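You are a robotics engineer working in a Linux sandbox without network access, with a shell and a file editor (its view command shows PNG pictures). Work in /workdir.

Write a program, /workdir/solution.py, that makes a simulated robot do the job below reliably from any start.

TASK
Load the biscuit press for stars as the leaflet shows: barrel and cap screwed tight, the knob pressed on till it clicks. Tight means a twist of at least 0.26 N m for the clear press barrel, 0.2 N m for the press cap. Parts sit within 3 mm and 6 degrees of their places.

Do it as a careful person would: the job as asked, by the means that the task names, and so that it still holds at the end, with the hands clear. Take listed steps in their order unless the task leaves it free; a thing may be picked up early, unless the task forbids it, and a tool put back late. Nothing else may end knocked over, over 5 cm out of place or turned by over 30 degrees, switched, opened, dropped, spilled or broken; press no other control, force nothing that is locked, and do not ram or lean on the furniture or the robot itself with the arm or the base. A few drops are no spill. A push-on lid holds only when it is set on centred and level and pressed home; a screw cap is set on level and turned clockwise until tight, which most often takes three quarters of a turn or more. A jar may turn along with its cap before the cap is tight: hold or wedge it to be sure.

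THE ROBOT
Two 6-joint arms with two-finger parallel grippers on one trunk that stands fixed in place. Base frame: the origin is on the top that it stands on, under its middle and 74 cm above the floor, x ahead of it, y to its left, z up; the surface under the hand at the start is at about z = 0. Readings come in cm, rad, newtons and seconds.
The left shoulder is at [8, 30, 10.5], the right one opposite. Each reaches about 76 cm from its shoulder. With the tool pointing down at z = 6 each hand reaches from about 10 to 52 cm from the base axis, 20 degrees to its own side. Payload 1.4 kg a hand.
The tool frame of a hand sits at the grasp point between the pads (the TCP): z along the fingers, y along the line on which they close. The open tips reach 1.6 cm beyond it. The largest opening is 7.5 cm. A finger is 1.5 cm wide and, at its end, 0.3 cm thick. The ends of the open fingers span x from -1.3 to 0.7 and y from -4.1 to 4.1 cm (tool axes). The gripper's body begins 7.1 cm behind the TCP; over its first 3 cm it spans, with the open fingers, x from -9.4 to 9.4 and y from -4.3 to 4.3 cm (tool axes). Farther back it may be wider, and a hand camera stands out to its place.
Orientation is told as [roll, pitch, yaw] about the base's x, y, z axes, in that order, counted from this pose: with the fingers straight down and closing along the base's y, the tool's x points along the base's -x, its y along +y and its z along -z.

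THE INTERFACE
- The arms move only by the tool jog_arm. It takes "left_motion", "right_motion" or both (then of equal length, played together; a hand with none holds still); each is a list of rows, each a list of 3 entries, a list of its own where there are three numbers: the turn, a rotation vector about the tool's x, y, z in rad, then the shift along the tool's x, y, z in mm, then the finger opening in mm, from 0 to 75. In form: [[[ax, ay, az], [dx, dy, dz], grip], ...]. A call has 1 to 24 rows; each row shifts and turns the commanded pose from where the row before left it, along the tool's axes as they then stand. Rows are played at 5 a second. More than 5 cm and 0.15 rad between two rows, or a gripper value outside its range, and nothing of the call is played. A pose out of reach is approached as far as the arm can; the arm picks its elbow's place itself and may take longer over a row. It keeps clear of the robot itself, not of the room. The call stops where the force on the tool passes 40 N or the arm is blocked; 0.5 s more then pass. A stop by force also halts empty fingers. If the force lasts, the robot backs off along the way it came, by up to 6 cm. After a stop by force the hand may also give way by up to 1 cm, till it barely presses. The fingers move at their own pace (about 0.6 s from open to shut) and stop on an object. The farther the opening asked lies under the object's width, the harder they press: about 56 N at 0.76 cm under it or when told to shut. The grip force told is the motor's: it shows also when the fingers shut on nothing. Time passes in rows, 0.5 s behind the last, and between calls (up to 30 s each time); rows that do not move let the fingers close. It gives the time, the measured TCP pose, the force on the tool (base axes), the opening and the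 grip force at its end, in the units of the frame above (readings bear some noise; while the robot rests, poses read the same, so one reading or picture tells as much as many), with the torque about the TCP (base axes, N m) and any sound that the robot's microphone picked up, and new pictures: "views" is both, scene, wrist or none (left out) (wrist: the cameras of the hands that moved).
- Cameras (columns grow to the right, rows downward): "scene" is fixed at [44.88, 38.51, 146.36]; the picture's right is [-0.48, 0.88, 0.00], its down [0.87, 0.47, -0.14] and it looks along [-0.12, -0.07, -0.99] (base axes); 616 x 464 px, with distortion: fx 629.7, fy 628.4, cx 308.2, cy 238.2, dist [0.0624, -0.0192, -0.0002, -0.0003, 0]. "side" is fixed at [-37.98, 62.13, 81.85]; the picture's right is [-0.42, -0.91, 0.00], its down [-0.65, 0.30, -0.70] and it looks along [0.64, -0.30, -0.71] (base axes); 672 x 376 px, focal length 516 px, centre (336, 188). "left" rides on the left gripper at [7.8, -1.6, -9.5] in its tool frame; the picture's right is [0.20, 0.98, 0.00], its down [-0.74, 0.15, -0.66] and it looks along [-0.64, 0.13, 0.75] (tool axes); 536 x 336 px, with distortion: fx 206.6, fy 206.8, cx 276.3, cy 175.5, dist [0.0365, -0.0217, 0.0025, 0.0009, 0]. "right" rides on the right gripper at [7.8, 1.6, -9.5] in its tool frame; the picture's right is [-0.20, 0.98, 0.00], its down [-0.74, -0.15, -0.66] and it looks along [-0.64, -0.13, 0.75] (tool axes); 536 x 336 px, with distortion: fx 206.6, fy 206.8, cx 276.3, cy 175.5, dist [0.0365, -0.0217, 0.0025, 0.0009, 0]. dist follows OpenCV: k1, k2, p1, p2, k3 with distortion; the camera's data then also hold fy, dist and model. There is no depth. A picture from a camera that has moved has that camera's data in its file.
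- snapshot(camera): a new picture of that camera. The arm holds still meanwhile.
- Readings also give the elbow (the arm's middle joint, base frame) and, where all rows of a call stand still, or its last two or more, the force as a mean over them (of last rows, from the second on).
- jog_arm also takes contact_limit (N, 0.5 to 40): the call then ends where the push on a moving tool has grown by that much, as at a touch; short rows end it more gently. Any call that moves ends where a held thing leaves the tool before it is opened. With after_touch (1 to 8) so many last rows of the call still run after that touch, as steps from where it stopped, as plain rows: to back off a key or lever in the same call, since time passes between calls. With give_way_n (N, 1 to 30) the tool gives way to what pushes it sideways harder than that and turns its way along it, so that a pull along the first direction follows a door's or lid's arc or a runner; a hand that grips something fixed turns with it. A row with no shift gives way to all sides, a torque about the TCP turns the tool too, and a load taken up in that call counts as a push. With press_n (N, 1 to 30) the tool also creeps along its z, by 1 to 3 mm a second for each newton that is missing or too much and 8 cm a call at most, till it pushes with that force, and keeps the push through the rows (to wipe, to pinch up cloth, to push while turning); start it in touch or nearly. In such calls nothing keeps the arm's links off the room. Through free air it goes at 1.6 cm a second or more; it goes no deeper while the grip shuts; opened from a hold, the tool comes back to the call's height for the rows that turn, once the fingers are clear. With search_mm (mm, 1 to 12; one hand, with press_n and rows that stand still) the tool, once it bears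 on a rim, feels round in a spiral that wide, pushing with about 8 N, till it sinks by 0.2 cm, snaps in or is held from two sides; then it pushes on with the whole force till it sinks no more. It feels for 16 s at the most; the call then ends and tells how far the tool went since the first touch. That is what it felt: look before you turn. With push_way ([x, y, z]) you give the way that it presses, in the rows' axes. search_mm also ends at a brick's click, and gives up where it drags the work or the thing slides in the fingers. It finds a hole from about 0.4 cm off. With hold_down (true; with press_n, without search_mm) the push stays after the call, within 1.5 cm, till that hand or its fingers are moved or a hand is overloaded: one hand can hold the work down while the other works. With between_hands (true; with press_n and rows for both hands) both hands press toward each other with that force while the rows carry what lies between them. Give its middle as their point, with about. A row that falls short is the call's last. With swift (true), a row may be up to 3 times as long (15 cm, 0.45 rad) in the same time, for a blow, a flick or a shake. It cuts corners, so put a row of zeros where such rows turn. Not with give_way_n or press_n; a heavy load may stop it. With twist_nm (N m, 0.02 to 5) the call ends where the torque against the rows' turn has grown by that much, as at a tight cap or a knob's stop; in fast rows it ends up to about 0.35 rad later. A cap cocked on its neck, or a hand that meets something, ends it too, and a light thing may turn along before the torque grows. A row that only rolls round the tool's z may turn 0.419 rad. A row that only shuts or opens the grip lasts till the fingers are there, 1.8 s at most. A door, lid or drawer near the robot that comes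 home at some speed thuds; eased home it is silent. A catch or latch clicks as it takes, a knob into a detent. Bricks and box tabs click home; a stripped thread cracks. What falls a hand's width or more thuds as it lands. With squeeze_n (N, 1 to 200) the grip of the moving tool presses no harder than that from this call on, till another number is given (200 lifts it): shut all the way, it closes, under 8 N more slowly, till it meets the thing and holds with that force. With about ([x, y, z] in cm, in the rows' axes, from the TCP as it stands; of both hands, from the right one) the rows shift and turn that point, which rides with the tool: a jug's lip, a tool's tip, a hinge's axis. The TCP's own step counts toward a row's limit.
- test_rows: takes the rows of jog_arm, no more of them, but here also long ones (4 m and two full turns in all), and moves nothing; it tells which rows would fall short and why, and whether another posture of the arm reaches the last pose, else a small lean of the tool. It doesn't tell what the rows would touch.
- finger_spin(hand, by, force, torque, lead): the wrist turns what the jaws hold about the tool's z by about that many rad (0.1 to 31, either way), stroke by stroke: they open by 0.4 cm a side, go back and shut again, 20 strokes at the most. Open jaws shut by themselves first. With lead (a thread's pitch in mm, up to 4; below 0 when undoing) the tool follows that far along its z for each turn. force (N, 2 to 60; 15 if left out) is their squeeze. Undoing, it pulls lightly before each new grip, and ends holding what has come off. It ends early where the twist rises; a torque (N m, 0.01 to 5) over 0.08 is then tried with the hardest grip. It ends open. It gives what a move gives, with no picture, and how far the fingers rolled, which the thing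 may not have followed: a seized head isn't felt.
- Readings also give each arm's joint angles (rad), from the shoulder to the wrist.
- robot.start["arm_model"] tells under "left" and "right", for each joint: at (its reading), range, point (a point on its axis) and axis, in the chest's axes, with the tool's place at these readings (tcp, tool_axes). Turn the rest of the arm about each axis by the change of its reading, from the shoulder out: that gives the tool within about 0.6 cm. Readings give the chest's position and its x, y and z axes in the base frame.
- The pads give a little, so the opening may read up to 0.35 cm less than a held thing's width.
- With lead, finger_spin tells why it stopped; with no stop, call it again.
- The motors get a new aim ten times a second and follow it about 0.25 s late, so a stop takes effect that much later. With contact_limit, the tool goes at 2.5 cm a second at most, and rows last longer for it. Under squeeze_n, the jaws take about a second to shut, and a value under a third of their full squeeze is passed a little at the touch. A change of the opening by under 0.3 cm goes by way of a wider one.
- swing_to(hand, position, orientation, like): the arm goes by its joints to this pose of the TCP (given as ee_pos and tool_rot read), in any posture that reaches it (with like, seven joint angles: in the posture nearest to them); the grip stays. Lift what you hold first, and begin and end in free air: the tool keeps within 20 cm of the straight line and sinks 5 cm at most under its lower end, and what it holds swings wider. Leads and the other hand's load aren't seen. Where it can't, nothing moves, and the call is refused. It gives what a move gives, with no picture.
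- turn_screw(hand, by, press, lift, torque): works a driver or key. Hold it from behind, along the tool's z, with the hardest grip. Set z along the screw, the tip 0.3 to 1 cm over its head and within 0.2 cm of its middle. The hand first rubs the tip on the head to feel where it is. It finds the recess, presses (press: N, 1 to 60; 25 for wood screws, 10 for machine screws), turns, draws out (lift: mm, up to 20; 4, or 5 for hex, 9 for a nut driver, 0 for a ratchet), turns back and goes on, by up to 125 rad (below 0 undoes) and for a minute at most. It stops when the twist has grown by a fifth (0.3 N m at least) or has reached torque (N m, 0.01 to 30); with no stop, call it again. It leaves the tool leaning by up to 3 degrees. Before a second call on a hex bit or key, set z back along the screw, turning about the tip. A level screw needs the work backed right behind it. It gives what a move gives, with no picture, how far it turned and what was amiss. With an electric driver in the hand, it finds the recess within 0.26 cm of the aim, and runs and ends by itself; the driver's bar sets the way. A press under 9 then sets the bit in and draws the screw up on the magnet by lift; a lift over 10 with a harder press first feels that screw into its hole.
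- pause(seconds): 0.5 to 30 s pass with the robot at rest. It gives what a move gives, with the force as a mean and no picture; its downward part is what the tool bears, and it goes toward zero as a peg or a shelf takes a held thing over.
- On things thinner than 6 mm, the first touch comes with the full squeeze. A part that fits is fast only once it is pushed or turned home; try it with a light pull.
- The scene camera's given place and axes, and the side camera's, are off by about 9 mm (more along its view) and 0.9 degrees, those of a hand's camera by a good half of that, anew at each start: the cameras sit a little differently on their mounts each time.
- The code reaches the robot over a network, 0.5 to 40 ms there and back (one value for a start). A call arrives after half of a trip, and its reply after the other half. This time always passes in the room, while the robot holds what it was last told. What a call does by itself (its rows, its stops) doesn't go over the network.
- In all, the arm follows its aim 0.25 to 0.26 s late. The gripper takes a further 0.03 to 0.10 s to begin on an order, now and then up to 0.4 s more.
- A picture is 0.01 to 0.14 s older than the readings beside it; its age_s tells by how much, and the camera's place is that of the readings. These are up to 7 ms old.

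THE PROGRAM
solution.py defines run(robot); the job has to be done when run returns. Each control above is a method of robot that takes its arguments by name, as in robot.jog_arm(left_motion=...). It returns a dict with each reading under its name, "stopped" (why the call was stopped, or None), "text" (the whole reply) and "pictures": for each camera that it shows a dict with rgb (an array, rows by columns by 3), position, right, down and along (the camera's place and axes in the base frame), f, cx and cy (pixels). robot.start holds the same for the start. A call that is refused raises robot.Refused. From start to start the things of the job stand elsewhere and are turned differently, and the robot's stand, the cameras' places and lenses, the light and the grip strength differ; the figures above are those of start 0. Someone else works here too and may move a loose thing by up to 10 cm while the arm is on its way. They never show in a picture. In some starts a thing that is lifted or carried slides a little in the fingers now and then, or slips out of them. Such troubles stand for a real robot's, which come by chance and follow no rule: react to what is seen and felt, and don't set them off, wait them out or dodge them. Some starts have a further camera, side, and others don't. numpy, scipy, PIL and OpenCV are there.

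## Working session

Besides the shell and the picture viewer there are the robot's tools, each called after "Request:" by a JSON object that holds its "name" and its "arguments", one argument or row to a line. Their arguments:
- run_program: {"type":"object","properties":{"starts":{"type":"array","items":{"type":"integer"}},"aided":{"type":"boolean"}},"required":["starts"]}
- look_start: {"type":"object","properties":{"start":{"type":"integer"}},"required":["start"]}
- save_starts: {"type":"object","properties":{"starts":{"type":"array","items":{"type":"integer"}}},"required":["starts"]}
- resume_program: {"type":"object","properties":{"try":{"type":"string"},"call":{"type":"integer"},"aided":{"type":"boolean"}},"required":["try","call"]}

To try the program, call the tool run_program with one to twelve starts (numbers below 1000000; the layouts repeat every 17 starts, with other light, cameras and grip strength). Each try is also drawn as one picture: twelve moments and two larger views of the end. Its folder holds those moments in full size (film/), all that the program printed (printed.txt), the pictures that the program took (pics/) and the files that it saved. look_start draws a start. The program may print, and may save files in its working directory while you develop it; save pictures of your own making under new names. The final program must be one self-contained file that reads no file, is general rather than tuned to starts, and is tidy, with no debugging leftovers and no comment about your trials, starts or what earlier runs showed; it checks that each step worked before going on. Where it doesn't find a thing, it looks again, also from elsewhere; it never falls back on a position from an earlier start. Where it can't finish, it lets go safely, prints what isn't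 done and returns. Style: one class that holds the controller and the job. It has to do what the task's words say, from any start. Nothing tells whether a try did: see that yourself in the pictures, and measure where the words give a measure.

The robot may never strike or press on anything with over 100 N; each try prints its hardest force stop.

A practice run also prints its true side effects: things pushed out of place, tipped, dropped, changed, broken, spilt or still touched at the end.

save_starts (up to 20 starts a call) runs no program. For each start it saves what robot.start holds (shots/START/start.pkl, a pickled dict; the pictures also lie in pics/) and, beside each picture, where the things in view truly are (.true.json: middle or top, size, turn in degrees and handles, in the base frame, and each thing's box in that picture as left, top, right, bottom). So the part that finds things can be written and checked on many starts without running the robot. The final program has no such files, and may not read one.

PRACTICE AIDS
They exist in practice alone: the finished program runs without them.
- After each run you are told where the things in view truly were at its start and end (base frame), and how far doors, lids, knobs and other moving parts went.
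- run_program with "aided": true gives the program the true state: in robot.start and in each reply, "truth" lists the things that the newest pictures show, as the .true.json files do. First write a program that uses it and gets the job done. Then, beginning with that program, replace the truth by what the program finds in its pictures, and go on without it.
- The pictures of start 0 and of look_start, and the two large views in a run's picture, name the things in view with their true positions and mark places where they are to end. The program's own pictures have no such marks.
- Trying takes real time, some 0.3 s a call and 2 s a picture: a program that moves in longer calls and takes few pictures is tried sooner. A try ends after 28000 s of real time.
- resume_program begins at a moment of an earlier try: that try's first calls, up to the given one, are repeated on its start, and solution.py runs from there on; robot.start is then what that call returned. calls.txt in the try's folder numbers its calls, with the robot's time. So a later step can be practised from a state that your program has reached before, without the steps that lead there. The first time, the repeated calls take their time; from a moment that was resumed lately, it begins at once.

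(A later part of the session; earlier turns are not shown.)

```bash
cd /workdir && cat tools/fake.py && for r in runs/036_* runs/034_* runs/033_*; do echo $r; grep -E "aside|left F|NOT SEEN|FAILED" $r/dev.txt | cut -c1-260 | tail -14; done
```

```text
# kinematic stand-in for the robot: checks planning only.  fake.py N... (N>=100: layout N%17 with shuffled parts)
import sys,os,glob,json,pickle
exec(''.join(open(f).read() for f in sorted(glob.glob('/workdir/src/[a-z]_*.py')))+open('/workdir/tools/shim.py').read())
def things(s):
    T={}
    for f in glob.glob(f'/workdir/shots/{s%17}/pics/*.true.json'):
        for t in json.load(open(f))['things']: T[NAMES.get(t['name'],t['name'])]=t
    if s>=100:
        rng=np.random.default_rng(s); placed=[]
        for n in ('foot','barrel','dough','plunger','cap','sleeve','knob'):
            while True:
                c=np.array([rng.uniform(2,44),rng.uniform(2,39)])
                if n=='dough' and rng.random()<.5: c=np.array([rng.uniform(58,68),rng.uniform(2,38)])
                if 18<norm(c-[6,30])<67.5 and norm(c)>11 and all(norm(c-p)>8 for p in placed) and not(abs(c[0]-T['disc rest']['centre'][0])<8 and c[1]>2) and c[1]>T['leaflet']['centre'][1]+9.65+7: break
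            placed.append(c); T[n]=dict(T[n],centre=[*c,0],tilt=0,foot_top_z=[0,0])
    return T
class Fake:
    class Refused(Exception): pass
    def __init__(s,n):
        s.start=pickle.load(open(f'/workdir/shots/{n%17}/start.pkl','rb')); s.n=n; s.T=things(n); s.start.setdefault('stopped',None); s.start.setdefault('text','')
        s.A={k:Record(B=BiscuitPress(s,k),w=7.5) for k in ('left','right')}; s.t=0; s.calls=0; s.pics=0; s.q3=9
        for a in s.A.values(): a.q=a.B.joints; a.T=a.B.reading(a.q); a.B.limits[2,0]=.35
    def reply(s,text='',pic=False):
        o={'stopped':None,'text':text,'time_s':s.t,'pictures':{},'heard':'snap'}
        for k,a in s.A.items(): o.update({k+'_joint angles':np.insert(a.q,2,0),k+'_grip_width':a.w,k+'_ft_force':np.zeros(3),k+'_wrist_torque':np.zeros(3),k+'_ee_pos':a.T[:3,3],k+'_grasp_force':0})
        return o
    def jog_arm(s,left_motion=None,right_motion=None,views=None,**kw):
        rows=left_motion or right_motion; a=s.A['left' if left_motion else 'right']
        assert 1<=len(rows)<=24; text=''; s.calls+=1; s.pics+=bool(views)
        for r,d,g in rows:
            assert norm(np.array(r))<=0.15 and norm(np.array(d))<=50 and 0<=g<=75,(r,d,g)
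            a.T=a.T@pose(np.array(d)/10,turn(r)); q,room=a.B.solve(a.T,a.q); s.t+=.2
            if room<-1e-3: text='out of reach'; a.q=np.clip(q,*a.B.limits.T); a.T=a.B.reading(a.q); print('  short',room,q); break
            if a.B.leeway(q)<0: text='out of reach'; a.T=a.B.reading(a.q); print('  self',a.B.leeway(q),q); break
            a.q=q; s.q3=min(s.q3,q[2])
            if g: a.w=g/10
            elif 'squeeze_n' in kw:
                f=sys._getframe()
                while f.f_code.co_name not in('shut','hold'): f=f.f_back
                a.w=f.f_locals.get('width',5.95)
        s.t+=.5; return s.reply(text,views)
    def snapshot(s,camera): s.pics+=1; return {'pictures':{}}
    def test_rows(s,left_motion):
        a=s.A['left']; T,q=a.T,a.q; s.tests=getattr(s,'tests',0)+1; assert len(left_motion)<=24
        assert sum(norm(np.array(d)) for r,d,g in left_motion)<4000 and sum(norm(np.array(r)) for r,d,g in left_motion)<4*np.pi
        for r,d,g in left_motion:
            T=T@pose(np.array(d)/10,turn(r)); q,room=a.B.solve(T)
            if room>0 and a.B.leeway(q)<0: return {'text':'short','left hand would fall short':'row %d (x)'%len(left_motion)}
        return {'text':'every row is in reach'}
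class Blind(Dev):
    def look(s,reply=None): s.view=Record(shown={n:1 for n in PARTS},joints=s.joints,free=np.ones((336,536),bool))
    def survey(s):
        s.look(); s.robot.truth=s.robot.r.T; s.seed(); t=s.robot.truth['barrel']
        if t['tilt']>0: s.assume(s.parts['barrel'],pose([*t['centre'][:2],0],turn(Z*float(os.environ.get('H',220))*DEG))@s.lying(s.parts['barrel']),STANDING)
        if os.environ.get('LIE'):
            rng=np.random.default_rng(s.robot.r.n); p=s.parts[rng.choice(['barrel','dough','plunger','sleeve','knob'])]; c=s.middle(p)*[1,1,0]; s.lie=p.name
            for k in range(200):
                s.assume(p,pose(c+k*0.03*rng.normal(size=3)*[1,1,0],turn(Z*rng.uniform(0,7)))@s.lying(p),STANDING); h=s.hull(p)
                if s.to_room(h).min()>.3 and all(s.to_part(o,h).min()>.3 for o in s.known() if o is not p): break
        s.glide(pose(Z*3.5)@s.tool()); s.play([s.reach(pose(Z*16.3)@s.viewpoint(*SURVEY[-1]))[0]]); s.picks=[]
    def hangs(s): s.rise(2.5); return True
    def locate(s,part,views=()): return views
    def pick(s,part,spin,grip):
        s.A0=s.reach(s.where(part)@spin@grip)[0]; super().pick(part,spin,grip); s.picks.append('%s%.0f'%(part.name[:2],np.arctan2(grip[0,2],-grip[2,2])/DEG)+('' if abs((h:=apply(grip,PAD[None])[0,2])-s.handle(part)[0])<.1 else '@%.1f'%h)+('' if (l:=s.leeway(s.A0))>1.3 else '(%.1f)'%l))
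    def say(s,*a):
        if VERB or 'FAILED' in a[0]: print('   ',*[str(x)[:150] for x in a])
    def checkpoint(s,tag): s.tag=tag
    def twist(s): s.tw=getattr(s,'tw',0)+0.025; return s.tw
VERB=bool(os.environ.get('V')); SEED=False
if __name__=='__main__':
    os.chdir('/tmp'); FRICTION*=0; LASH*=0; STIFFNESS=STIFFNESS*1e6
    for n in map(int,sys.argv[1:]):
        t0=time.time(); f=Fake(n); d=Blind(Logged(f)); d.work()
        print(n,f.calls,f.pics,f.tests,round(f.t),round(time.time()-t0),d.where(d.parts['foot'])[:2,3],'q3 %.2f'%f.q3,*d.picks,getattr(d,'lie',''),flush=True)
runs/036_start205
[48] aside F=[1 -1 -0] w=4.78 | star [25.2 6.8 6.2] t1 d[0.34 -0.27 -0.12] t0.2 ev0.88 | foot [23.7 8.9 1.6] t0 d[0.23 -0.23 -0.00] t0.0 ev0.70
[60] left F=[1 -1 -0] w=6.38 | star [23.7 8.9 1.8] t0 d[0.29 -0.27 -0.02] t0.5 ev0.82 | foot [23.7 8.9 1.6] t0 d[0.25 -0.25 -0.00] t0.0 ev0.73
[76] aside F=[-0 -1 0] w=4.86 | ring [25.4 6.8 5.8] t1 d[0.22 -0.18 0.08] t1.3 ev0.90 | foot [23.7 8.9 1.6] t0 d[0.21 -0.22 -0.00] t0.0 ev0.73
[98] left F=[-0 0 -1] w=6.49 | ring [23.7 8.9 2.2] t0 d[0.25 -0.27 0.09] t0.4 ev0.85 | foot [23.7 8.9 1.6] t0 d[0.24 -0.26 -0.00] t0.0 ev0.74
[107] aside F=[-0 1 -2] w=5.08 | barr [25.8 6.7 11.0] t0 d[0.27 -0.30 -0.07] t0.2 ev0.60 | foot [23.7 8.9 1.6] t0 d[0.28 -0.23 -0.01] t0.0 ev0.72
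[219] aside F=[-1 2 -3] w=3.72 | doug [25.2 7.6 20.2] t1 d[0.21 -0.26 -0.05] t0.2 ev0.88 | foot [23.0 9.7 1.6] t0 d[0.22 -0.19 -0.00] t0.0
[231] left F=[-0 0 -0] w=5.35 | doug [22.9 9.8 6.5] t0 d[0.33 -0.26 -0.00] t0.0 | foot [23.0 9.7 1.6] t0 d[0.23 -0.16 -0.00] t0.0 ev0.51
[239] aside F=[0 1 -2] w=0.87 | plun [25.0 7.6 20.7] t1 d[0.22 -0.26 0.06] t0.1 ev0.70 | foot [23.0 9.7 1.6] t0 d[0.20 -0.18 0.00] t0.0
[250] left F=[-1 0 -1] w=2.5 | plun [22.9 9.8 15.9] t0 d[0.32 -0.28 0.03] t0.1 ev0.50 | foot [23.0 9.7 1.6] t0 d[0.20 -0.15 0.00] t0.0
[265] aside F=[0 1 -1] w=5.79 | cap [25.0 7.7 24.5] t1 d[0.17 -0.19 0.09] t0.4 ev0.61 | foot [23.0 9.7 1.6] t0 d[0.19 -0.16 0.00] t0.0
[378] aside F=[0 0 -1] w=1.87 | slee [31.6 18.3 24.4] t0 d[0.13 -0.15 0.09] t0.4 ev0.67 | foot [28.8 19.6 1.6] t0 d[0.17 -0.09 -0.00] t0.0
[386] left F=[-0 0 0] w=3.5 | slee [28.7 19.7 16.1] t0 d[0.29 -0.19 -0.02] t0.0 ev0.07 | foot [28.8 19.6 1.6] t0 d[0.19 -0.09 -0.00] t0.0
[409] aside F=[-0 -0 -2] w=3.81 | knob [31.9 18.3 25.2] t1 d[0.09 -0.18 0.04] t0.1 ev0.65 | foot [28.8 19.6 1.6] t0 d[0.25 -0.09 -0.01] t0.0
[418] left F=[-1 2 -1] w=5.4 | knob [28.7 19.7 21.0] t0 d[0.28 -0.18 0.01] t0.4 ev0.74 | foot [28.8 19.6 1.6] t0 d[0.23 -0.09 -0.01] t0.0
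runs/036_start206
[48] aside F=[1 1 -1] w=4.78 | star [39.4 32.2 5.9] t1 d[0.09 -0.02 -0.06] t0.4 ev0.82 | foot [36.7 32.2 1.6] t0 d[-0.02 -0.10 -0.00] t0.0 ev0.65
[71] left F=[1 -0 0] w=6.38 | star [36.6 32.2 1.8] t0 d[0.10 -0.04 -0.05] t0.2 ev0.84 | foot [36.7 32.2 1.6] t0 d[0.00 -0.07 -0.00] t0.0 ev0.74
[86] aside F=[3 0 1] w=4.91 | ring [39.5 32.6 5.9] t1 d[0.05 -0.13 0.10] t0.7 ev0.89 | foot [36.7 32.2 1.6] t0 d[0.04 -0.07 -0.02] t0.0 ev0.71
[95] left F=[1 1 -0] w=6.48 | ring [36.9 32.2 2.9] t17 d[-0.03 -0.02 -0.44] t1.6 ev0.61 | foot [36.7 32.2 1.6] t0 d[0.04 -0.03 -0.02] t0.0 ev0.66
[95] FAILED the ring does not lie flat in the foot F=[1 1 -0] w=6.48 | foot [36.7 32.2 1.6] t0 d[0.04 -0.03 -0.02] t0.0 ev0.66
[121] aside F=[-0 0 -1] w=5.08 | barr [39.5 32.7 10.7] t1 d[0.08 -0.03 0.06] t0.7 ev0.64 | foot [36.7 32.1 1.6] t0 d[0.10 -0.04 -0.03] t0.0 ev0.68
[224] FAILED the dough slipped out of the fingers F=[-1 1 -1] w=1.8 ['stopped in row 3 (left hand): the held thing left the tool; the commanded pose is now the measured one'] | foot [36.4 32.4 1.6] t0 d[0.05 -0.13 -0.00] t0.0
[253] aside F=[-1 -1 -2] w=3.72 | doug [39.2 33.0 19.5] t1 d[-0.08 -0.06 0.14] t1.3 ev0.80 | foot [36.4 32.4 1.6] t0 d[0.02 -0.12 0.03] t0.0
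[267] left F=[-1 0 -0] w=5.3 | doug [36.3 32.3 6.5] t0 d[0.11 -0.04 0.03] t0.0 | foot [36.4 32.4 1.6] t0 d[0.01 -0.14 0.03] t0.0 ev0.50
[275] FAILED the plunger slipped out of the fingers F=[1 -0 0] w=0.01 ['heard: thud', 'stopped in row 12 (left hand): the held thing left the tool; the commanded pose is now the measured one'] | foot [36.4 32.4 1.6] t0 d[0.09 -0.14 0.03] t0.0 ev0.60
runs/036_start207
[54] left F=[-1 0 -1] w=6.43 | star [30.1 12.9 1.8] t0 d[0.36 -0.29 -0.00] t0.6 ev0.74 | foot [30.0 12.9 1.6] t0 d[0.40 -0.29 -0.01] t0.0 ev0.74
[62] aside F=[0 0 0] w=4.89 | ring [32.2 11.1 5.4] t2 d[0.39 -0.24 0.03] t1.2 ev0.88 | foot [30.0 12.9 1.6] t0 d[0.40 -0.29 -0.01] t0.0 ev0.70
[73] left F=[0 -1 -0] w=6.49 | ring [30.0 12.9 2.2] t0 d[0.34 -0.30 0.07] t0.6 ev0.72 | foot [30.0 12.9 1.6] t0 d[0.41 -0.30 -0.01] t0.0 ev0.74
[82] FAILED the barrel slipped out of the fingers F=[2 -1 0] w=0.03 ['stopped in row 8 (left hand): the held thing left the tool; the commanded pose is now the measured one'] | foot [30.0 12.9 1.6] t0 d[0.41 -0.30 -0.02] t0.0
[98] aside F=[-0 1 -2] w=5.02 | barr [32.4 11.3 10.6] t1 d[0.36 -0.25 0.05] t0.3 ev0.61 | foot [30.0 12.9 1.6] t0 d[0.36 -0.32 -0.01] t0.0
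[212] aside F=[1 1 -1] w=3.73 | doug [32.9 17.9 20.3] t1 d[0.01 -0.16 0.01] t0.7 ev0.70 | foot [30.4 18.7 1.6] t0 d[0.27 -0.19 0.00] t0.0
[229] left F=[-1 -1 0] w=5.33 | doug [30.7 18.9 6.5] t0 d[0.04 -0.31 0.00] t0.0 | foot [30.6 18.8 1.6] t0 d[0.14 -0.21 0.00] t0.0
[240] aside F=[-0 -0 -2] w=0.9 | plun [33.2 17.8 20.8] t1 d[0.22 -0.18 0.13] t0.3 ev0.85 | foot [30.6 18.8 1.6] t0 d[0.42 -0.02 0.00] t0.0
[261] left F=[-1 -0 -2] w=2.49 | plun [30.5 18.8 15.9] t0 d[0.22 -0.16 -0.10] t1.7 ev0.49 | foot [30.6 18.8 1.6] t0 d[0.15 -0.14 0.01] t0.0
[283] aside F=[-1 -0 -1] w=5.83 | cap [33.5 17.6 24.4] t0 d[0.25 -0.15 0.11] t0.3 ev0.59 | foot [30.6 18.8 1.6] t0 d[0.33 -0.17 -0.00] t0.0
[440] aside F=[-1 0 -2] w=1.86 | slee [31.3 19.3 24.1] t1 d[0.22 -0.16 0.02] t0.1 ev0.68 | foot [28.2 20.3 1.6] t0 d[0.28 -0.20 -0.00] t0.0
[460] left F=[-0 0 -2] w=3.47 | slee [28.3 20.3 16.1] t0 d[0.19 -0.19 -0.02] t0.0 ev0.11 | foot [28.2 20.3 1.6] t0 d[0.29 -0.19 -0.01] t0.0
[470] aside F=[-0 1 -1] w=3.82 | knob [31.3 19.1 24.9] t1 d[0.15 -0.15 0.10] t1.0 ev0.65 | foot [28.2 20.3 1.6] t0 d[0.47 -0.19 -0.01] t0.0
[486] left F=[0 -0 -1] w=5.39 | knob [28.2 20.3 21.0] t0 d[0.27 -0.12 -0.02] t0.2 ev0.72 | foot [28.2 20.3 1.6] t0 d[0.31 -0.17 -0.01] t0.0
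runs/036_start212
[318] aside F=[-0 -0 0] w=5.84 | cap [22.2 10.9 24.5] t1 d[0.65 -0.50 0.08] t0.9 ev0.61 | foot [19.9 13.1 1.6] t0 d[0.61 -0.51 -0.00] t0.0
[455] aside F=[1 -0 -1] w=1.85 | slee [31.5 18.8 24.4] t0 d[0.63 -0.39 -0.04] t0.3 ev0.61 | foot [28.6 19.8 1.6] t0 d[0.51 -0.36 -0.00] t0.0
[471] left F=[-2 1 -2] w=3.5 | slee [28.6 19.9 16.1] t0 d[0.51 -0.47 -0.02] t0.0 ev0.09 | foot [28.6 19.8 1.6] t0 d[0.51 -0.37 -0.00] t0.0
[482] FAILED the knob slipped out of the fingers F=[-1 -1 2] w=0.03 ['heard: thud', 'stopped in row 13 (left hand): the held thing left the tool; the commanded pose is now the measured one'] | foot [28.6 19.8 1.6] t0 d[0.51 -0.37 -0.00] t0.0
[501] aside F=[-1 1 -1] w=3.79 | knob [31.4 18.6 24.9] t0 d[0.53 -0.35 0.05] t0.4 ev0.72 | foot [28.6 19.8 1.6] t0 d[0.53 -0.40 -0.01] t0.0
[501] NOT SEEN foot {'knob': (0.7212808568762621), 'clover disc': (0.5759709418222418), 'ribbon disc': (0.5612194476476524), 'plunger': (0.2080968565166616), 'sleeve': (0.23027690429774209)} F=[-1 1 -1] w=3.79 | knob [31.4 18.6 24.9] t0 d[0.53 -0.35 0.05] t0.4
[502] NOT SEEN foot {'knob': (0.7225504557544816), 'clover disc': (0.5756383924856504), 'ribbon disc': (0.567361886224665), 'sleeve': (0.24202848978273753), 'plunger': (0.20027751923395049)} F=[-1 1 -1] w=3.79 | knob [31.4 18.6 24.9] t0 d[0.52 -0.35 0.07] t0.5
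[502] FAILED the foot is not where it was F=[-1 1 -1] w=3.79 | knob [31.4 18.6 24.9] t0 d[0.52 -0.35 0.07] t0.5 ev0.72 | foot [28.6 19.8 1.6] t0 d[0.53 -0.40 -0.01] t0.0
[510] aside F=[-1 0 -1] w=3.79 | knob [31.4 18.5 24.8] t0 d[0.46 -0.37 0.07] t0.7 ev0.72 | foot [28.6 19.8 1.6] t0 d[0.51 -0.33 -0.01] t0.0
[510] NOT SEEN foot {'knob': (0.7172406451243621), 'clover disc': (0.5611740584775001), 'ribbon disc': (0.5394544339241962), 'plunger': (0.19562835923891897), 'sleeve': (0.19740527022666726)} F=[-1 0 -1] w=3.79 | knob [31.4 18.5 24.8] t0 d[0.46 -0.37 0.07] t0.
[511] NOT SEEN foot {'knob': (0.7206405958262541), 'clover disc': (0.6124128944967364), 'ribbon disc': (0.5332826278490426), 'plunger': (0.21929801795875342), 'sleeve': (0.1983892801295585)} F=[-1 0 -1] w=3.79 | knob [31.4 18.5 24.8] t0 d[0.45 -0.37 0.08] t0.7
[511] FAILED the foot is not where it was F=[-1 0 -1] w=3.79 | knob [31.4 18.5 24.8] t0 d[0.45 -0.37 0.08] t0.7 ev0.72 | foot [28.6 19.8 1.6] t0 d[0.51 -0.33 -0.01] t0.0
[519] aside F=[1 -1 -0] w=3.79 | knob [31.4 18.6 24.9] t0 d[0.49 -0.36 0.11] t0.2 ev0.71 | foot [28.6 19.8 1.6] t0 d[0.55 -0.37 -0.01] t0.0
[543] left F=[-1 -0 0] w=5.42 | knob [28.3 19.9 21.0] t0 d[0.61 -0.35 0.00] t0.3 ev0.72 | foot [28.4 19.9 1.6] t0 d[0.59 -0.37 -0.02] t0.0
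runs/034_start10
[86] aside F=[1 -1 -2] w=5.04 | barr [18.2 3.8 10.8] t1 d[-0.13 -0.06 0.04] t0.6 ev0.64 | foot [16.8 6.5 1.6] t0 d[-0.05 -0.07 -0.03] t0.0 ev0.78
[213] aside F=[1 -1 -1] w=3.62 | doug [27.0 12.5 20.1] t1 d[-0.18 0.11 0.08] t0.1 ev0.69 | foot [25.0 14.4 1.6] t0 d[-0.11 -0.06 0.00] t0.0
[233] left F=[-1 1 -1] w=5.26 | doug [25.0 14.4 6.5] t0 d[-0.10 -0.04 0.00] t0.0 | foot [25.0 14.4 1.6] t0 d[-0.10 -0.04 0.00] t0.0
[242] aside F=[-0 -1 -0] w=0.89 | plun [27.7 12.9 20.8] t0 d[-0.02 -0.09 0.03] t0.3 ev0.66 | foot [25.0 14.4 1.6] t0 d[-0.08 -0.04 0.00] t0.0
[257] left F=[-1 -0 -2] w=2.5 | plun [25.0 14.4 15.9] t0 d[-0.09 -0.00 0.00] t1.2 ev0.33 | foot [25.0 14.4 1.6] t0 d[-0.07 -0.06 0.00] t0.0
[259] NOT SEEN cap {'knob': (0.9544180832319369), 'ribbon disc': (0.47919843940545365), 'cap': (0.0)} F=[1 0 1] w=7.5 | foot [25.0 14.4 1.6] t0 d[-0.07 -0.07 0.00] t0.0
[260] NOT SEEN cap {'knob': (0.9616053296483391), 'ribbon disc': (0.5126325275747372), 'cap': (0.0)} F=[1 0 1] w=7.5 | foot [25.0 14.4 1.6] t0 d[-0.07 -0.07 0.00] t0.0
[260] FAILED the cap is not where it was F=[1 0 1] w=7.5 | foot [25.0 14.4 1.6] t0 d[-0.07 -0.07 0.00] t0.0
[278] aside F=[-0 1 -1] w=5.82 | cap [27.3 12.7 24.8] t0 d[-0.12 -0.02 0.11] t0.3 ev0.67 | foot [25.0 14.4 1.6] t0 d[-0.04 -0.05 0.00] t0.0
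[402] FAILED the sleeve slipped out of the fingers F=[0 0 -0] w=0.0 | foot [29.2 19.4 1.6] t0 d[-0.02 -0.10 0.00] t0.0 ev0.76
< truncated lines 142-259 >
... (0.6138548776700978), 'cap': (0.0)} F=[1 0 -0] w=7.49 | foot [29.2 30.9 1.6] t0 d[0.10 -0.11 0.00] t0.0
[292] FAILED the cap has been moved F=[1 0 -0] w=7.49 | foot [29.2 30.9 1.6] t0 d[0.10 -0.11 0.00] t0.0
[307] aside F=[1 -1 1] w=5.81 | cap [32.3 30.7 24.6] t0 d[0.03 -0.17 0.10] t0.4 ev0.70 | foot [29.2 30.9 1.6] t0 d[0.25 -0.14 -0.01] t0.0
[421] aside F=[0 -1 -1] w=1.86 | slee [32.3 31.5 24.5] t1 d[0.15 -0.20 0.13] t1.4 ev0.67 | foot [29.8 31.7 1.6] t0 d[0.07 -0.19 -0.00] t0.0
[435] left F=[-0 -0 -1] w=3.52 | slee [29.7 31.6 16.1] t0 d[0.22 -0.09 -0.01] t0.0 ev0.07 | foot [29.8 31.7 1.6] t0 d[0.12 -0.19 0.00] t0.0
[447] aside F=[0 -0 0] w=3.81 | knob [32.3 31.6 25.1] t0 d[0.09 -0.18 0.04] t0.6 ev0.57 | foot [29.8 31.7 1.6] t0 d[0.23 -0.16 0.00] t0.0
[461] left F=[-1 -1 -1] w=5.43 | knob [29.4 31.5 21.0] t0 d[0.04 -0.15 0.12] t0.1 ev0.68 | foot [29.4 31.5 1.6] t0 d[0.16 -0.15 0.01] t0.0
runs/033_start2
[77] aside F=[2 0 0] w=4.88 | ring [39.7 32.6 5.8] t2 d[0.11 -0.03 -0.03] t1.2 ev0.92 | foot [36.9 32.3 1.6] t0 d[0.06 -0.01 -0.01] t0.0 ev0.67
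[85] left F=[0 0 -0] w=6.51 | ring [36.9 32.3 2.2] t0 d[0.06 -0.04 0.10] t0.5 ev0.80 | foot [36.9 32.3 1.6] t0 d[0.05 -0.04 -0.01] t0.0 ev0.70
[100] aside F=[-1 0 -2] w=5.03 | barr [39.6 32.9 10.5] t1 d[0.10 -0.08 -0.02] t0.4 ev0.57 | foot [36.9 32.3 1.6] t0 d[0.06 -0.07 -0.01] t0.0 ev0.71
[239] aside F=[-0 0 -3] w=3.64 | doug [39.4 32.6 20.4] t0 d[-0.05 -0.12 0.09] t0.2 ev0.67 | foot [36.5 32.3 1.6] t0 d[-0.14 -0.11 0.00] t0.0
[273] left F=[-1 -0 -1] w=5.25 | doug [36.3 32.2 6.5] t0 d[0.12 0.03 0.00] t0.0 | foot [36.4 32.3 1.6] t0 d[0.02 -0.07 0.00] t0.0
[282] aside F=[-1 -1 -1] w=0.9 | plun [39.6 32.6 20.6] t1 d[0.02 -0.09 0.15] t0.4 ev0.27 | foot [36.4 32.3 1.6] t0 d[0.05 0.02 0.00] t0.0
[290] left F=[-1 1 -1] w=2.51 | plun [36.3 32.2 15.9] t0 d[0.15 -0.00 0.08] t0.1 ev0.44 | foot [36.4 32.3 1.6] t0 d[0.02 -0.12 0.00] t0.0
[302] aside F=[0 1 -0] w=5.82 | cap [39.0 32.5 24.9] t1 d[0.12 -0.03 0.03] t0.4 ev0.75 | foot [36.4 32.3 1.6] t0 d[-0.03 -0.15 -0.00] t0.0
[422] FAILED the sleeve slipped out of the fingers F=[0 -0 0] w=0.01 ['heard: thud', 'stopped in row 12 (left hand): the held thing left the tool; the commanded pose is now the measured one'] | foot [29.1 18.6 1.6] t0 d[-0.05 0.07 -0.00] t0.0 ev0.78
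[435] FAILED the sleeve slipped out of the fingers F=[-0 -1 -0] w=0.01 ['stopped in row 4 (left hand): the held thing left the tool; the commanded pose is now the measured one'] | foot [29.1 18.6 1.6] t0 d[-0.11 0.15 -0.01] t0.0
[449] aside F=[2 -1 -0] w=1.88 | slee [31.8 17.3 24.7] t180 d[-0.05 -0.09 0.02] t1.5 ev0.68 | foot [29.1 18.6 1.6] t0 d[0.04 0.06 -0.01] t0.0
[463] left F=[-0 0 -2] w=3.47 | slee [29.0 18.7 16.1] t180 d[0.16 -0.06 -0.03] t0.0 ev0.11 | foot [29.1 18.6 1.6] t0 d[0.06 0.04 -0.01] t0.0
[475] aside F=[0 -0 0] w=3.82 | knob [32.0 17.5 25.2] t1 d[-0.02 -0.07 0.02] t0.3 ev0.64 | foot [29.1 18.6 1.6] t0 d[0.02 0.11 0.01] t0.0
[485] left F=[-0 1 -1] w=5.39 | knob [29.1 18.7 21.0] t0 d[0.01 -0.03 0.02] t0.6 ev0.70 | foot [29.1 18.7 1.6] t0 d[0.04 -0.05 -0.00] t0.0
runs/033_start4
[71] left F=[-0 -0 -1] w=6.39 | star [33.8 31.9 1.8] t0 d[-0.01 0.06 -0.03] t0.5 ev0.82 | foot [33.8 31.9 1.6] t0 d[-0.06 0.03 -0.00] t0.0 ev0.73
[86] aside F=[0 -0 -1] w=4.85 | ring [36.5 32.5 5.3] t2 d[-0.08 0.10 0.03] t1.5 ev0.89 | foot [33.8 31.9 1.6] t0 d[-0.07 0.04 -0.02] t0.0 ev0.71
[94] left F=[0 -0 -1] w=6.47 | ring [33.8 31.9 2.2] t0 d[-0.07 -0.00 0.10] t0.5 ev0.83 | foot [33.8 31.9 1.6] t0 d[-0.05 0.03 -0.02] t0.0 ev0.66
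[105] aside F=[0 1 -1] w=5.04 | barr [36.6 32.3 10.7] t1 d[0.01 0.07 0.01] t0.8 ev0.66 | foot [33.8 31.9 1.6] t0 d[-0.01 0.02 -0.02] t0.0 ev0.75
[211] aside F=[0 0 -1] w=3.69 | doug [28.1 9.1 20.3] t1 d[-0.10 0.00 -0.03] t0.6 ev0.78 | foot [25.8 10.8 1.6] t0 d[-0.06 0.06 -0.00] t0.0
[232] left F=[-0 1 0] w=5.33 | doug [25.9 10.9 6.5] t0 d[-0.21 -0.07 -0.00] t0.0 | foot [25.8 10.8 1.6] t0 d[-0.11 0.03 -0.00] t0.0
[243] aside F=[0 0 -1] w=0.91 | plun [27.7 8.8 20.2] t2 d[-0.05 0.01 0.11] t1.3 ev0.79 | foot [25.8 10.8 1.6] t0 d[-0.12 0.07 -0.00] t0.0
[253] left F=[-0 1 -0] w=2.51 | plun [25.8 10.9 15.9] t0 d[-0.11 -0.08 0.02] t0.3 ev0.48 | foot [25.8 10.8 1.6] t0 d[-0.12 0.06 -0.00] t0.0
[261] aside F=[-1 0 -2] w=5.87 | cap [27.7 9.0 24.6] t1 d[-0.14 -0.04 0.07] t0.4 ev0.69 | foot [25.8 10.8 1.6] t0 d[-0.15 0.09 -0.01] t0.0
[376] FAILED no room to take the sleeve F=[-1 0 -1] w=7.44 | foot [28.7 19.7 1.6] t0 d[-0.06 0.07 -0.00] t0.0
[393] aside F=[-0 -0 -1] w=1.9 | slee [31.2 18.7 24.5] t1 d[-0.14 0.02 0.09] t0.3 ev0.63 | foot [28.7 19.7 1.6] t0 d[-0.14 0.07 -0.01] t0.0
[413] left F=[-1 0 -1] w=3.51 | slee [28.7 19.8 16.1] t0 d[-0.08 -0.06 -0.04] t0.0 ev0.10 | foot [28.7 19.7 1.6] t0 d[-0.08 0.04 -0.02] t0.0
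[427] aside F=[-0 0 -2] w=3.81 | knob [31.4 18.8 24.9] t1 d[-0.14 -0.01 0.11] t0.4 ev0.66 | foot [28.7 19.7 1.6] t0 d[-0.04 0.09 -0.02] t0.0
[442] left F=[-0 0 -1] w=5.4 | knob [28.7 19.8 21.0] t0 d[-0.17 -0.05 0.03] t0.9 ev0.71 | foot [28.7 19.7 1.6] t0 d[-0.13 0.06 -0.03] t0.0
runs/033_start5
[46] aside F=[0 -0 -0] w=4.85 | star [25.5 10.3 6.0] t1 d[0.25 -0.13 -0.12] t0.5 ev0.91 | foot [23.7 12.8 1.6] t0 d[0.15 -0.11 -0.00] t0.0 ev0.69
[54] left F=[-1 0 0] w=6.45 | star [23.8 12.8 1.8] t0 d[0.14 -0.09 -0.02] t0.5 ev0.88 | foot [23.7 12.8 1.6] t0 d[0.17 -0.11 0.00] t0.0 ev0.71
[70] aside F=[0 -0 0] w=4.92 | ring [25.8 10.7 5.9] t0 d[0.13 -0.15 0.08] t0.5 ev0.90 | foot [23.7 12.8 1.6] t0 d[0.15 -0.10 -0.00] t0.0 ev0.72
[81] left F=[0 -1 -0] w=6.52 | ring [23.7 12.8 2.2] t0 d[0.14 -0.15 0.04] t0.3 ev0.71 | foot [23.7 12.8 1.6] t0 d[0.16 -0.11 -0.00] t0.0 ev0.72
[91] aside F=[0 -1 -0] w=5.07 | barr [25.8 10.7 10.9] t1 d[0.15 -0.16 0.08] t0.6 ev0.65 | foot [23.7 12.8 1.6] t0 d[0.17 -0.12 -0.00] t0.0 ev0.79
[187] aside F=[2 -1 -0] w=3.76 | doug [27.1 11.2 20.0] t1 d[0.13 -0.15 0.01] t1.0 ev0.84 | foot [25.0 12.9 1.6] t0 d[0.09 -0.15 -0.00] t0.0
[196] left F=[-0 1 -1] w=5.37 | doug [24.9 12.9 6.5] t0 d[0.24 -0.17 -0.00] t0.0 | foot [25.0 12.9 1.6] t0 d[0.14 -0.17 -0.00] t0.0 ev0.49
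[205] aside F=[0 -1 0] w=0.91 | plun [27.3 11.2 20.9] t1 d[0.18 -0.16 0.16] t0.1 ev0.76 | foot [25.0 12.9 1.6] t0 d[0.13 -0.15 0.00] t0.0
[215] left F=[-0 1 -0] w=2.49 | plun [24.9 12.9 15.9] t0 d[0.20 -0.20 -0.01] t1.4 ev0.53 | foot [25.0 12.9 1.6] t0 d[0.12 -0.15 0.00] t0.0
[223] aside F=[0 -0 -0] w=5.82 | cap [27.3 10.8 24.7] t1 d[0.22 -0.12 0.17] t0.9 ev0.64 | foot [25.0 12.9 1.6] t0 d[0.15 -0.19 0.00] t0.0
[343] aside F=[0 -0 -2] w=1.9 | slee [29.5 12.8 24.2] t0 d[0.25 -0.15 0.00] t0.4 ev0.73 | foot [27.0 14.7 1.6] t0 d[0.21 -0.18 -0.01] t0.0
[362] left F=[-0 0 -1] w=3.5 | slee [26.9 14.7 16.1] t0 d[0.37 -0.16 -0.02] t0.0 ev0.12 | foot [27.0 14.7 1.6] t0 d[0.27 -0.16 -0.01] t0.0
[370] aside F=[-0 1 -1] w=3.8 | knob [29.5 13.1 25.1] t0 d[0.19 -0.09 0.02] t0.2 ev0.83 | foot [27.0 14.7 1.6] t0 d[0.18 -0.13 -0.00] t0.0
[388] left F=[-0 -1 -1] w=5.4 | knob [26.8 14.8 21.0] t0 d[0.20 -0.19 0.02] t0.5 ev0.70 | foot [26.9 14.8 1.6] t0 d[0.17 -0.19 -0.00] t0.0
runs/033_start6
[71] left F=[-1 0 -0] w=6.49 | ring [36.6 32.1 2.2] t0 d[0.16 0.00 0.11] t0.6 ev0.84 | foot [36.5 32.1 1.6] t0 d[0.24 -0.01 -0.00] t0.0 ev0.70
[82] aside F=[1 -0 -1] w=5.0 | barr [39.5 32.1 10.9] t1 d[0.20 0.00 0.03] t1.0 ev0.60 | foot [36.5 32.1 1.6] t0 d[0.25 -0.01 -0.00] t0.0 ev0.81
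[179] aside F=[1 0 -0] w=3.72 | doug [34.1 31.7 20.1] t1 d[0.12 0.00 0.12] t0.3 ev0.81 | foot [31.3 31.8 1.6] t0 d[0.13 0.03 0.00] t0.0
[196] left F=[-1 0 -0] w=5.3 | doug [31.2 31.8 6.5] t0 d[0.16 0.02 0.00] t0.0 | foot [31.3 31.8 1.6] t0 d[0.06 0.02 0.00] t0.0
[204] aside F=[-1 -1 -0] w=0.9 | plun [34.1 32.4 20.8] t0 d[0.22 -0.01 0.05] t0.1 ev0.90 | foot [31.3 31.8 1.6] t0 d[0.09 -0.02 0.00] t0.0
[213] left F=[-0 1 -1] w=2.5 | plun [31.2 31.8 15.9] t0 d[0.19 0.06 0.11] t0.2 ev0.50 | foot [31.3 31.8 1.6] t0 d[0.08 -0.00 0.01] t0.0
[221] aside F=[-2 -1 -1] w=5.85 | cap [34.3 32.1 24.8] t0 d[0.07 0.01 0.13] t0.9 ev0.69 | foot [31.3 31.8 1.6] t0 d[-0.06 -0.04 0.01] t0.0
[347] NOT SEEN sleeve {'clover disc': (0.6985492686973835), 'foot': (0.6613670819100369), 'sleeve': (0.0)} F=[-1 0 1] w=4.74 | foot [28.7 19.0 1.6] t0 d[0.12 0.02 -0.00] t0.0 ev0.66
[348] NOT SEEN sleeve {'clover disc': (0.817341878957128), 'foot': (0.645849717500904), 'sleeve': (0.0)} F=[-1 0 1] w=4.74 | foot [28.7 19.0 1.6] t0 d[0.11 0.02 -0.00] t0.0 ev0.65
[348] FAILED the sleeve is not where it was F=[-1 0 1] w=4.74 | foot [28.7 19.0 1.6] t0 d[0.11 0.02 -0.00] t0.0 ev0.65
[359] aside F=[-1 1 -1] w=1.88 | slee [31.6 17.9 24.4] t1 d[-0.07 -0.02 0.12] t0.5 ev0.71 | foot [28.7 19.0 1.6] t0 d[0.09 0.01 0.01] t0.0
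[374] left F=[-0 1 -1] w=3.45 | slee [28.8 19.0 16.1] t0 d[-0.04 -0.02 -0.00] t0.0 ev0.10 | foot [28.7 19.0 1.6] t0 d[0.06 -0.02 0.01] t0.0
[383] aside F=[0 0 -1] w=3.8 | knob [31.6 17.5 25.1] t1 d[-0.08 0.02 0.11] t0.7 ev0.80 | foot [28.7 19.0 1.6] t0 d[0.08 -0.02 0.01] t0.0
[393] left F=[-1 0 -1] w=5.4 | knob [28.7 19.0 21.0] t0 d[0.04 0.06 0.04] t0.1 ev0.77 | foot [28.7 19.0 1.6] t0 d[0.05 0.01 0.01] t0.0
runs/033_start7
[53] aside F=[1 -0 -1] w=4.82 | star [38.3 31.9 5.6] t2 d[0.22 0.18 -0.13] t0.8 ev0.78 | foot [35.6 32.0 1.6] t0 d[0.20 0.15 -0.00] t0.0 ev0.74
[78] left F=[-0 0 -1] w=6.43 | star [35.7 32.0 1.8] t0 d[0.18 0.11 0.01] t0.9 ev0.78 | foot [35.6 32.0 1.6] t0 d[0.21 0.15 -0.00] t0.0 ev0.72
[93] aside F=[1 0 -0] w=4.87 | ring [38.6 32.2 5.7] t1 d[0.09 0.08 0.03] t0.9 ev0.89 | foot [35.6 32.0 1.6] t0 d[0.20 0.15 -0.01] t0.0 ev0.71
[108] left F=[-0 -1 -0] w=6.49 | ring [35.6 32.0 2.2] t0 d[0.15 0.13 0.10] t1.0 ev0.74 | foot [35.6 32.0 1.6] t0 d[0.20 0.14 -0.00] t0.0 ev0.74
[116] aside F=[2 1 -1] w=5.03 | barr [38.4 32.3 10.9] t1 d[0.12 0.14 -0.03] t0.5 ev0.59 | foot [35.6 32.0 1.6] t0 d[0.20 0.14 -0.00] t0.0 ev0.70
[258] aside F=[-1 1 -2] w=3.7 | doug [28.5 3.5 20.0] t2 d[-0.41 0.27 0.01] t0.7 ev0.65 | foot [26.6 5.6 1.6] t0 d[-0.30 0.30 0.00] t0.0
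[268] left F=[-1 0 -2] w=5.29 | doug [26.6 5.8 6.5] t0 d[-0.36 0.08 0.00] t0.0 | foot [26.6 5.6 1.6] t0 d[-0.36 0.28 0.00] t0.0
[279] aside F=[-1 1 -1] w=0.88 | plun [28.5 3.3 20.8] t1 d[-0.40 0.24 0.19] t0.4 ev0.88 | foot [26.6 5.6 1.6] t0 d[-0.08 0.22 0.00] t0.0
[292] left F=[-1 1 -1] w=2.5 | plun [26.6 5.6 15.9] t0 d[-0.34 0.23 0.09] t0.2 ev0.50 | foot [26.6 5.6 1.6] t0 d[-0.35 0.26 0.00] t0.0
[302] aside F=[-0 1 -2] w=5.78 | cap [28.7 2.8 24.5] t0 d[-0.44 0.26 0.12] t0.4 ev0.59 | foot [26.6 5.6 1.6] t0 d[-0.42 0.30 0.01] t0.0
[421] aside F=[0 1 -3] w=1.87 | slee [25.5 6.1 24.2] t0 d[-0.35 0.23 0.03] t0.4 ev0.70 | foot [23.5 8.7 1.6] t0 d[-0.27 0.35 -0.00] t0.0
[444] left F=[-1 -0 -2] w=3.46 | slee [23.5 8.9 16.1] t0 d[-0.29 0.14 -0.02] t0.0 ev0.09 | foot [23.5 8.7 1.6] t0 d[-0.29 0.34 -0.00] t0.0
[454] aside F=[-1 1 -1] w=3.78 | knob [25.5 6.4 25.0] t1 d[-0.33 0.33 0.02] t0.7 ev0.75 | foot [23.5 8.7 1.6] t0 d[-0.33 0.41 -0.01] t0.0
[473] left F=[-1 0 -1] w=5.43 | knob [23.5 8.8 21.0] t0 d[-0.23 0.25 -0.03] t0.4 ev0.69 | foot [23.5 8.7 1.6] t0 d[-0.26 0.35 -0.01] t0.0
runs/033_start8
[50] aside F=[0 -1 1] w=4.81 | star [23.0 9.2 5.9] t1 d[0.04 -0.19 -0.01] t0.5 ev0.85 | foot [21.3 11.8 1.6] t0 d[0.03 -0.20 -0.00] t0.0 ev0.75
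[62] left F=[-0 1 -0] w=6.41 | star [21.2 11.7 1.8] t0 d[0.11 -0.19 -0.00] t0.5 ev0.87 | foot [21.3 11.8 1.6] t0 d[0.04 -0.22 -0.00] t0.0 ev0.77
[76] aside F=[-0 0 0] w=4.89 | ring [22.9 9.3 6.1] t1 d[0.08 -0.15 -0.01] t0.4 ev0.90 | foot [21.3 11.8 1.6] t0 d[0.06 -0.24 -0.01] t0.0 ev0.78
[88] left F=[1 0 0] w=6.48 | ring [21.4 11.8 2.2] t0 d[-0.02 -0.19 0.13] t0.8 ev0.82 | foot [21.3 11.8 1.6] t0 d[0.06 -0.22 -0.01] t0.0 ev0.73
[97] aside F=[0 1 -1] w=5.02 | barr [23.5 9.2 10.9] t1 d[0.08 -0.14 0.01] t0.4 ev0.57 | foot [21.3 11.8 1.6] t0 d[0.07 -0.22 -0.01] t0.0 ev0.83
[194] aside F=[-0 0 1] w=3.7 | doug [22.4 10.6 20.4] t1 d[0.10 -0.16 -0.02] t0.8 ev0.82 | foot [20.5 12.6 1.6] t0 d[0.05 -0.15 -0.00] t0.0
[214] left F=[-1 0 -1] w=5.32 | doug [20.5 12.5 6.5] t0 d[0.04 -0.04 -0.00] t0.0 | foot [20.5 12.6 1.6] t0 d[0.04 -0.14 -0.00] t0.0 ev0.48
[227] aside F=[1 -0 0] w=0.9 | plun [22.4 10.5 20.7] t0 d[0.13 -0.15 0.08] t0.2 ev0.81 | foot [20.5 12.6 1.6] t0 d[0.02 -0.14 -0.00] t0.0
[245] left F=[0 -0 -1] w=2.5 | plun [20.5 12.6 15.9] t0 d[-0.01 -0.16 0.08] t0.8 ev0.54 | foot [20.5 12.6 1.6] t0 d[0.02 -0.14 -0.00] t0.0
[255] aside F=[0 1 -1] w=5.83 | cap [22.6 10.4 24.5] t1 d[0.05 -0.13 0.05] t0.6 ev0.63 | foot [20.5 12.6 1.6] t0 d[-0.13 -0.04 -0.01] t0.0
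[374] aside F=[-0 -0 -1] w=1.9 | slee [31.5 18.4 24.5] t1 d[0.10 -0.17 0.03] t0.6 ev0.70 | foot [28.9 19.8 1.6] t0 d[-0.07 -0.08 -0.00] t0.0
[384] left F=[-2 -0 -1] w=3.5 | slee [28.8 19.7 16.1] t0 d[0.13 0.01 -0.02] t0.0 ev0.11 | foot [28.9 19.8 1.6] t0 d[0.03 -0.09 -0.00] t0.0
[392] aside F=[-0 -0 -1] w=3.79 | knob [31.9 18.7 25.1] t1 d[0.05 -0.11 -0.06] t0.4 ev0.71 | foot [28.9 19.8 1.6] t0 d[-0.07 -0.06 -0.00] t0.0
[401] left F=[-1 0 -0] w=5.39 | knob [28.5 20.0 21.0] t0 d[0.07 -0.10 0.01] t0.4 ev0.74 | foot [28.5 20.0 1.6] t0 d[0.09 -0.12 -0.01] t0.0
runs/033_start9
[84] left F=[-0 -0 -1] w=6.49 | ring [27.3 24.8 2.2] t0 d[0.17 -0.11 0.13] t0.5 ev0.81 | foot [27.3 24.8 1.6] t0 d[0.16 -0.11 -0.01] t0.0 ev0.75
[94] aside F=[-1 -0 -1] w=5.0 | barr [30.0 24.3 10.8] t1 d[0.17 -0.10 0.05] t0.9 ev0.63 | foot [27.3 24.8 1.6] t0 d[0.19 -0.10 -0.01] t0.0 ev0.75
[190] aside F=[2 -1 0] w=3.77 | doug [30.1 23.1 20.4] t1 d[0.15 -0.05 0.06] t0.7 ev0.74 | foot [27.5 23.8 1.6] t0 d[0.13 0.01 -0.00] t0.0
[200] left F=[-0 -0 0] w=5.36 | doug [27.6 23.9 6.5] t0 d[0.04 -0.11 0.00] t0.0 | foot [27.5 23.8 1.6] t0 d[0.14 -0.01 0.00] t0.0 ev0.46
[211] aside F=[1 0 1] w=0.9 | plun [30.3 22.9 20.5] t1 d[0.17 -0.03 0.13] t0.7 ev0.78 | foot [27.5 23.8 1.6] t0 d[0.12 0.02 0.00] t0.0
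[221] left F=[0 0 -1] w=2.47 | plun [27.6 23.8 15.9] t0 d[0.04 -0.04 -0.01] t1.5 ev0.54 | foot [27.5 23.8 1.6] t0 d[0.14 0.02 0.00] t0.0
[223] NOT SEEN cap {'clover disc': (0.6419682555658806), 'cap': (0.0)} F=[-0 0 0] w=7.47 | foot [27.5 23.8 1.6] t0 d[0.13 0.02 0.00] t0.0
[224] NOT SEEN cap {'clover disc': (0.6607275786870901), 'cap': (0.0)} F=[-0 0 0] w=7.47 | foot [27.5 23.8 1.6] t0 d[0.13 0.02 0.00] t0.0
[224] FAILED the cap is not where it was F=[-0 0 0] w=7.47 | foot [27.5 23.8 1.6] t0 d[0.13 0.02 0.00] t0.0
[246] aside F=[0 -1 0] w=5.83 | cap [30.1 23.0 24.3] t1 d[0.09 -0.00 0.16] t0.4 ev0.63 | foot [27.5 23.8 1.6] t0 d[0.16 0.05 -0.00] t0.0
[364] aside F=[-1 0 -1] w=1.88 | slee [30.4 18.3 24.5] t0 d[0.16 -0.09 0.05] t0.5 ev0.72 | foot [28.3 19.5 1.6] t0 d[0.07 -0.07 -0.00] t0.0
[379] left F=[-1 0 -1] w=3.48 | slee [28.3 19.5 16.1] t0 d[0.10 0.00 -0.02] t0.0 ev0.10 | foot [28.3 19.5 1.6] t0 d[0.10 0.00 -0.00] t0.0
[389] aside F=[0 0 -2] w=3.81 | knob [31.2 18.5 25.1] t0 d[0.01 0.00 -0.01] t0.3 ev0.64 | foot [28.3 19.5 1.6] t0 d[0.07 0.01 -0.00] t0.0
[402] left F=[0 -0 0] w=5.44 | knob [27.9 19.7 21.0] t0 d[0.11 -0.06 0.01] t0.3 ev0.80 | foot [27.9 19.7 1.6] t0 d[0.14 -0.06 -0.01] t0.0
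```

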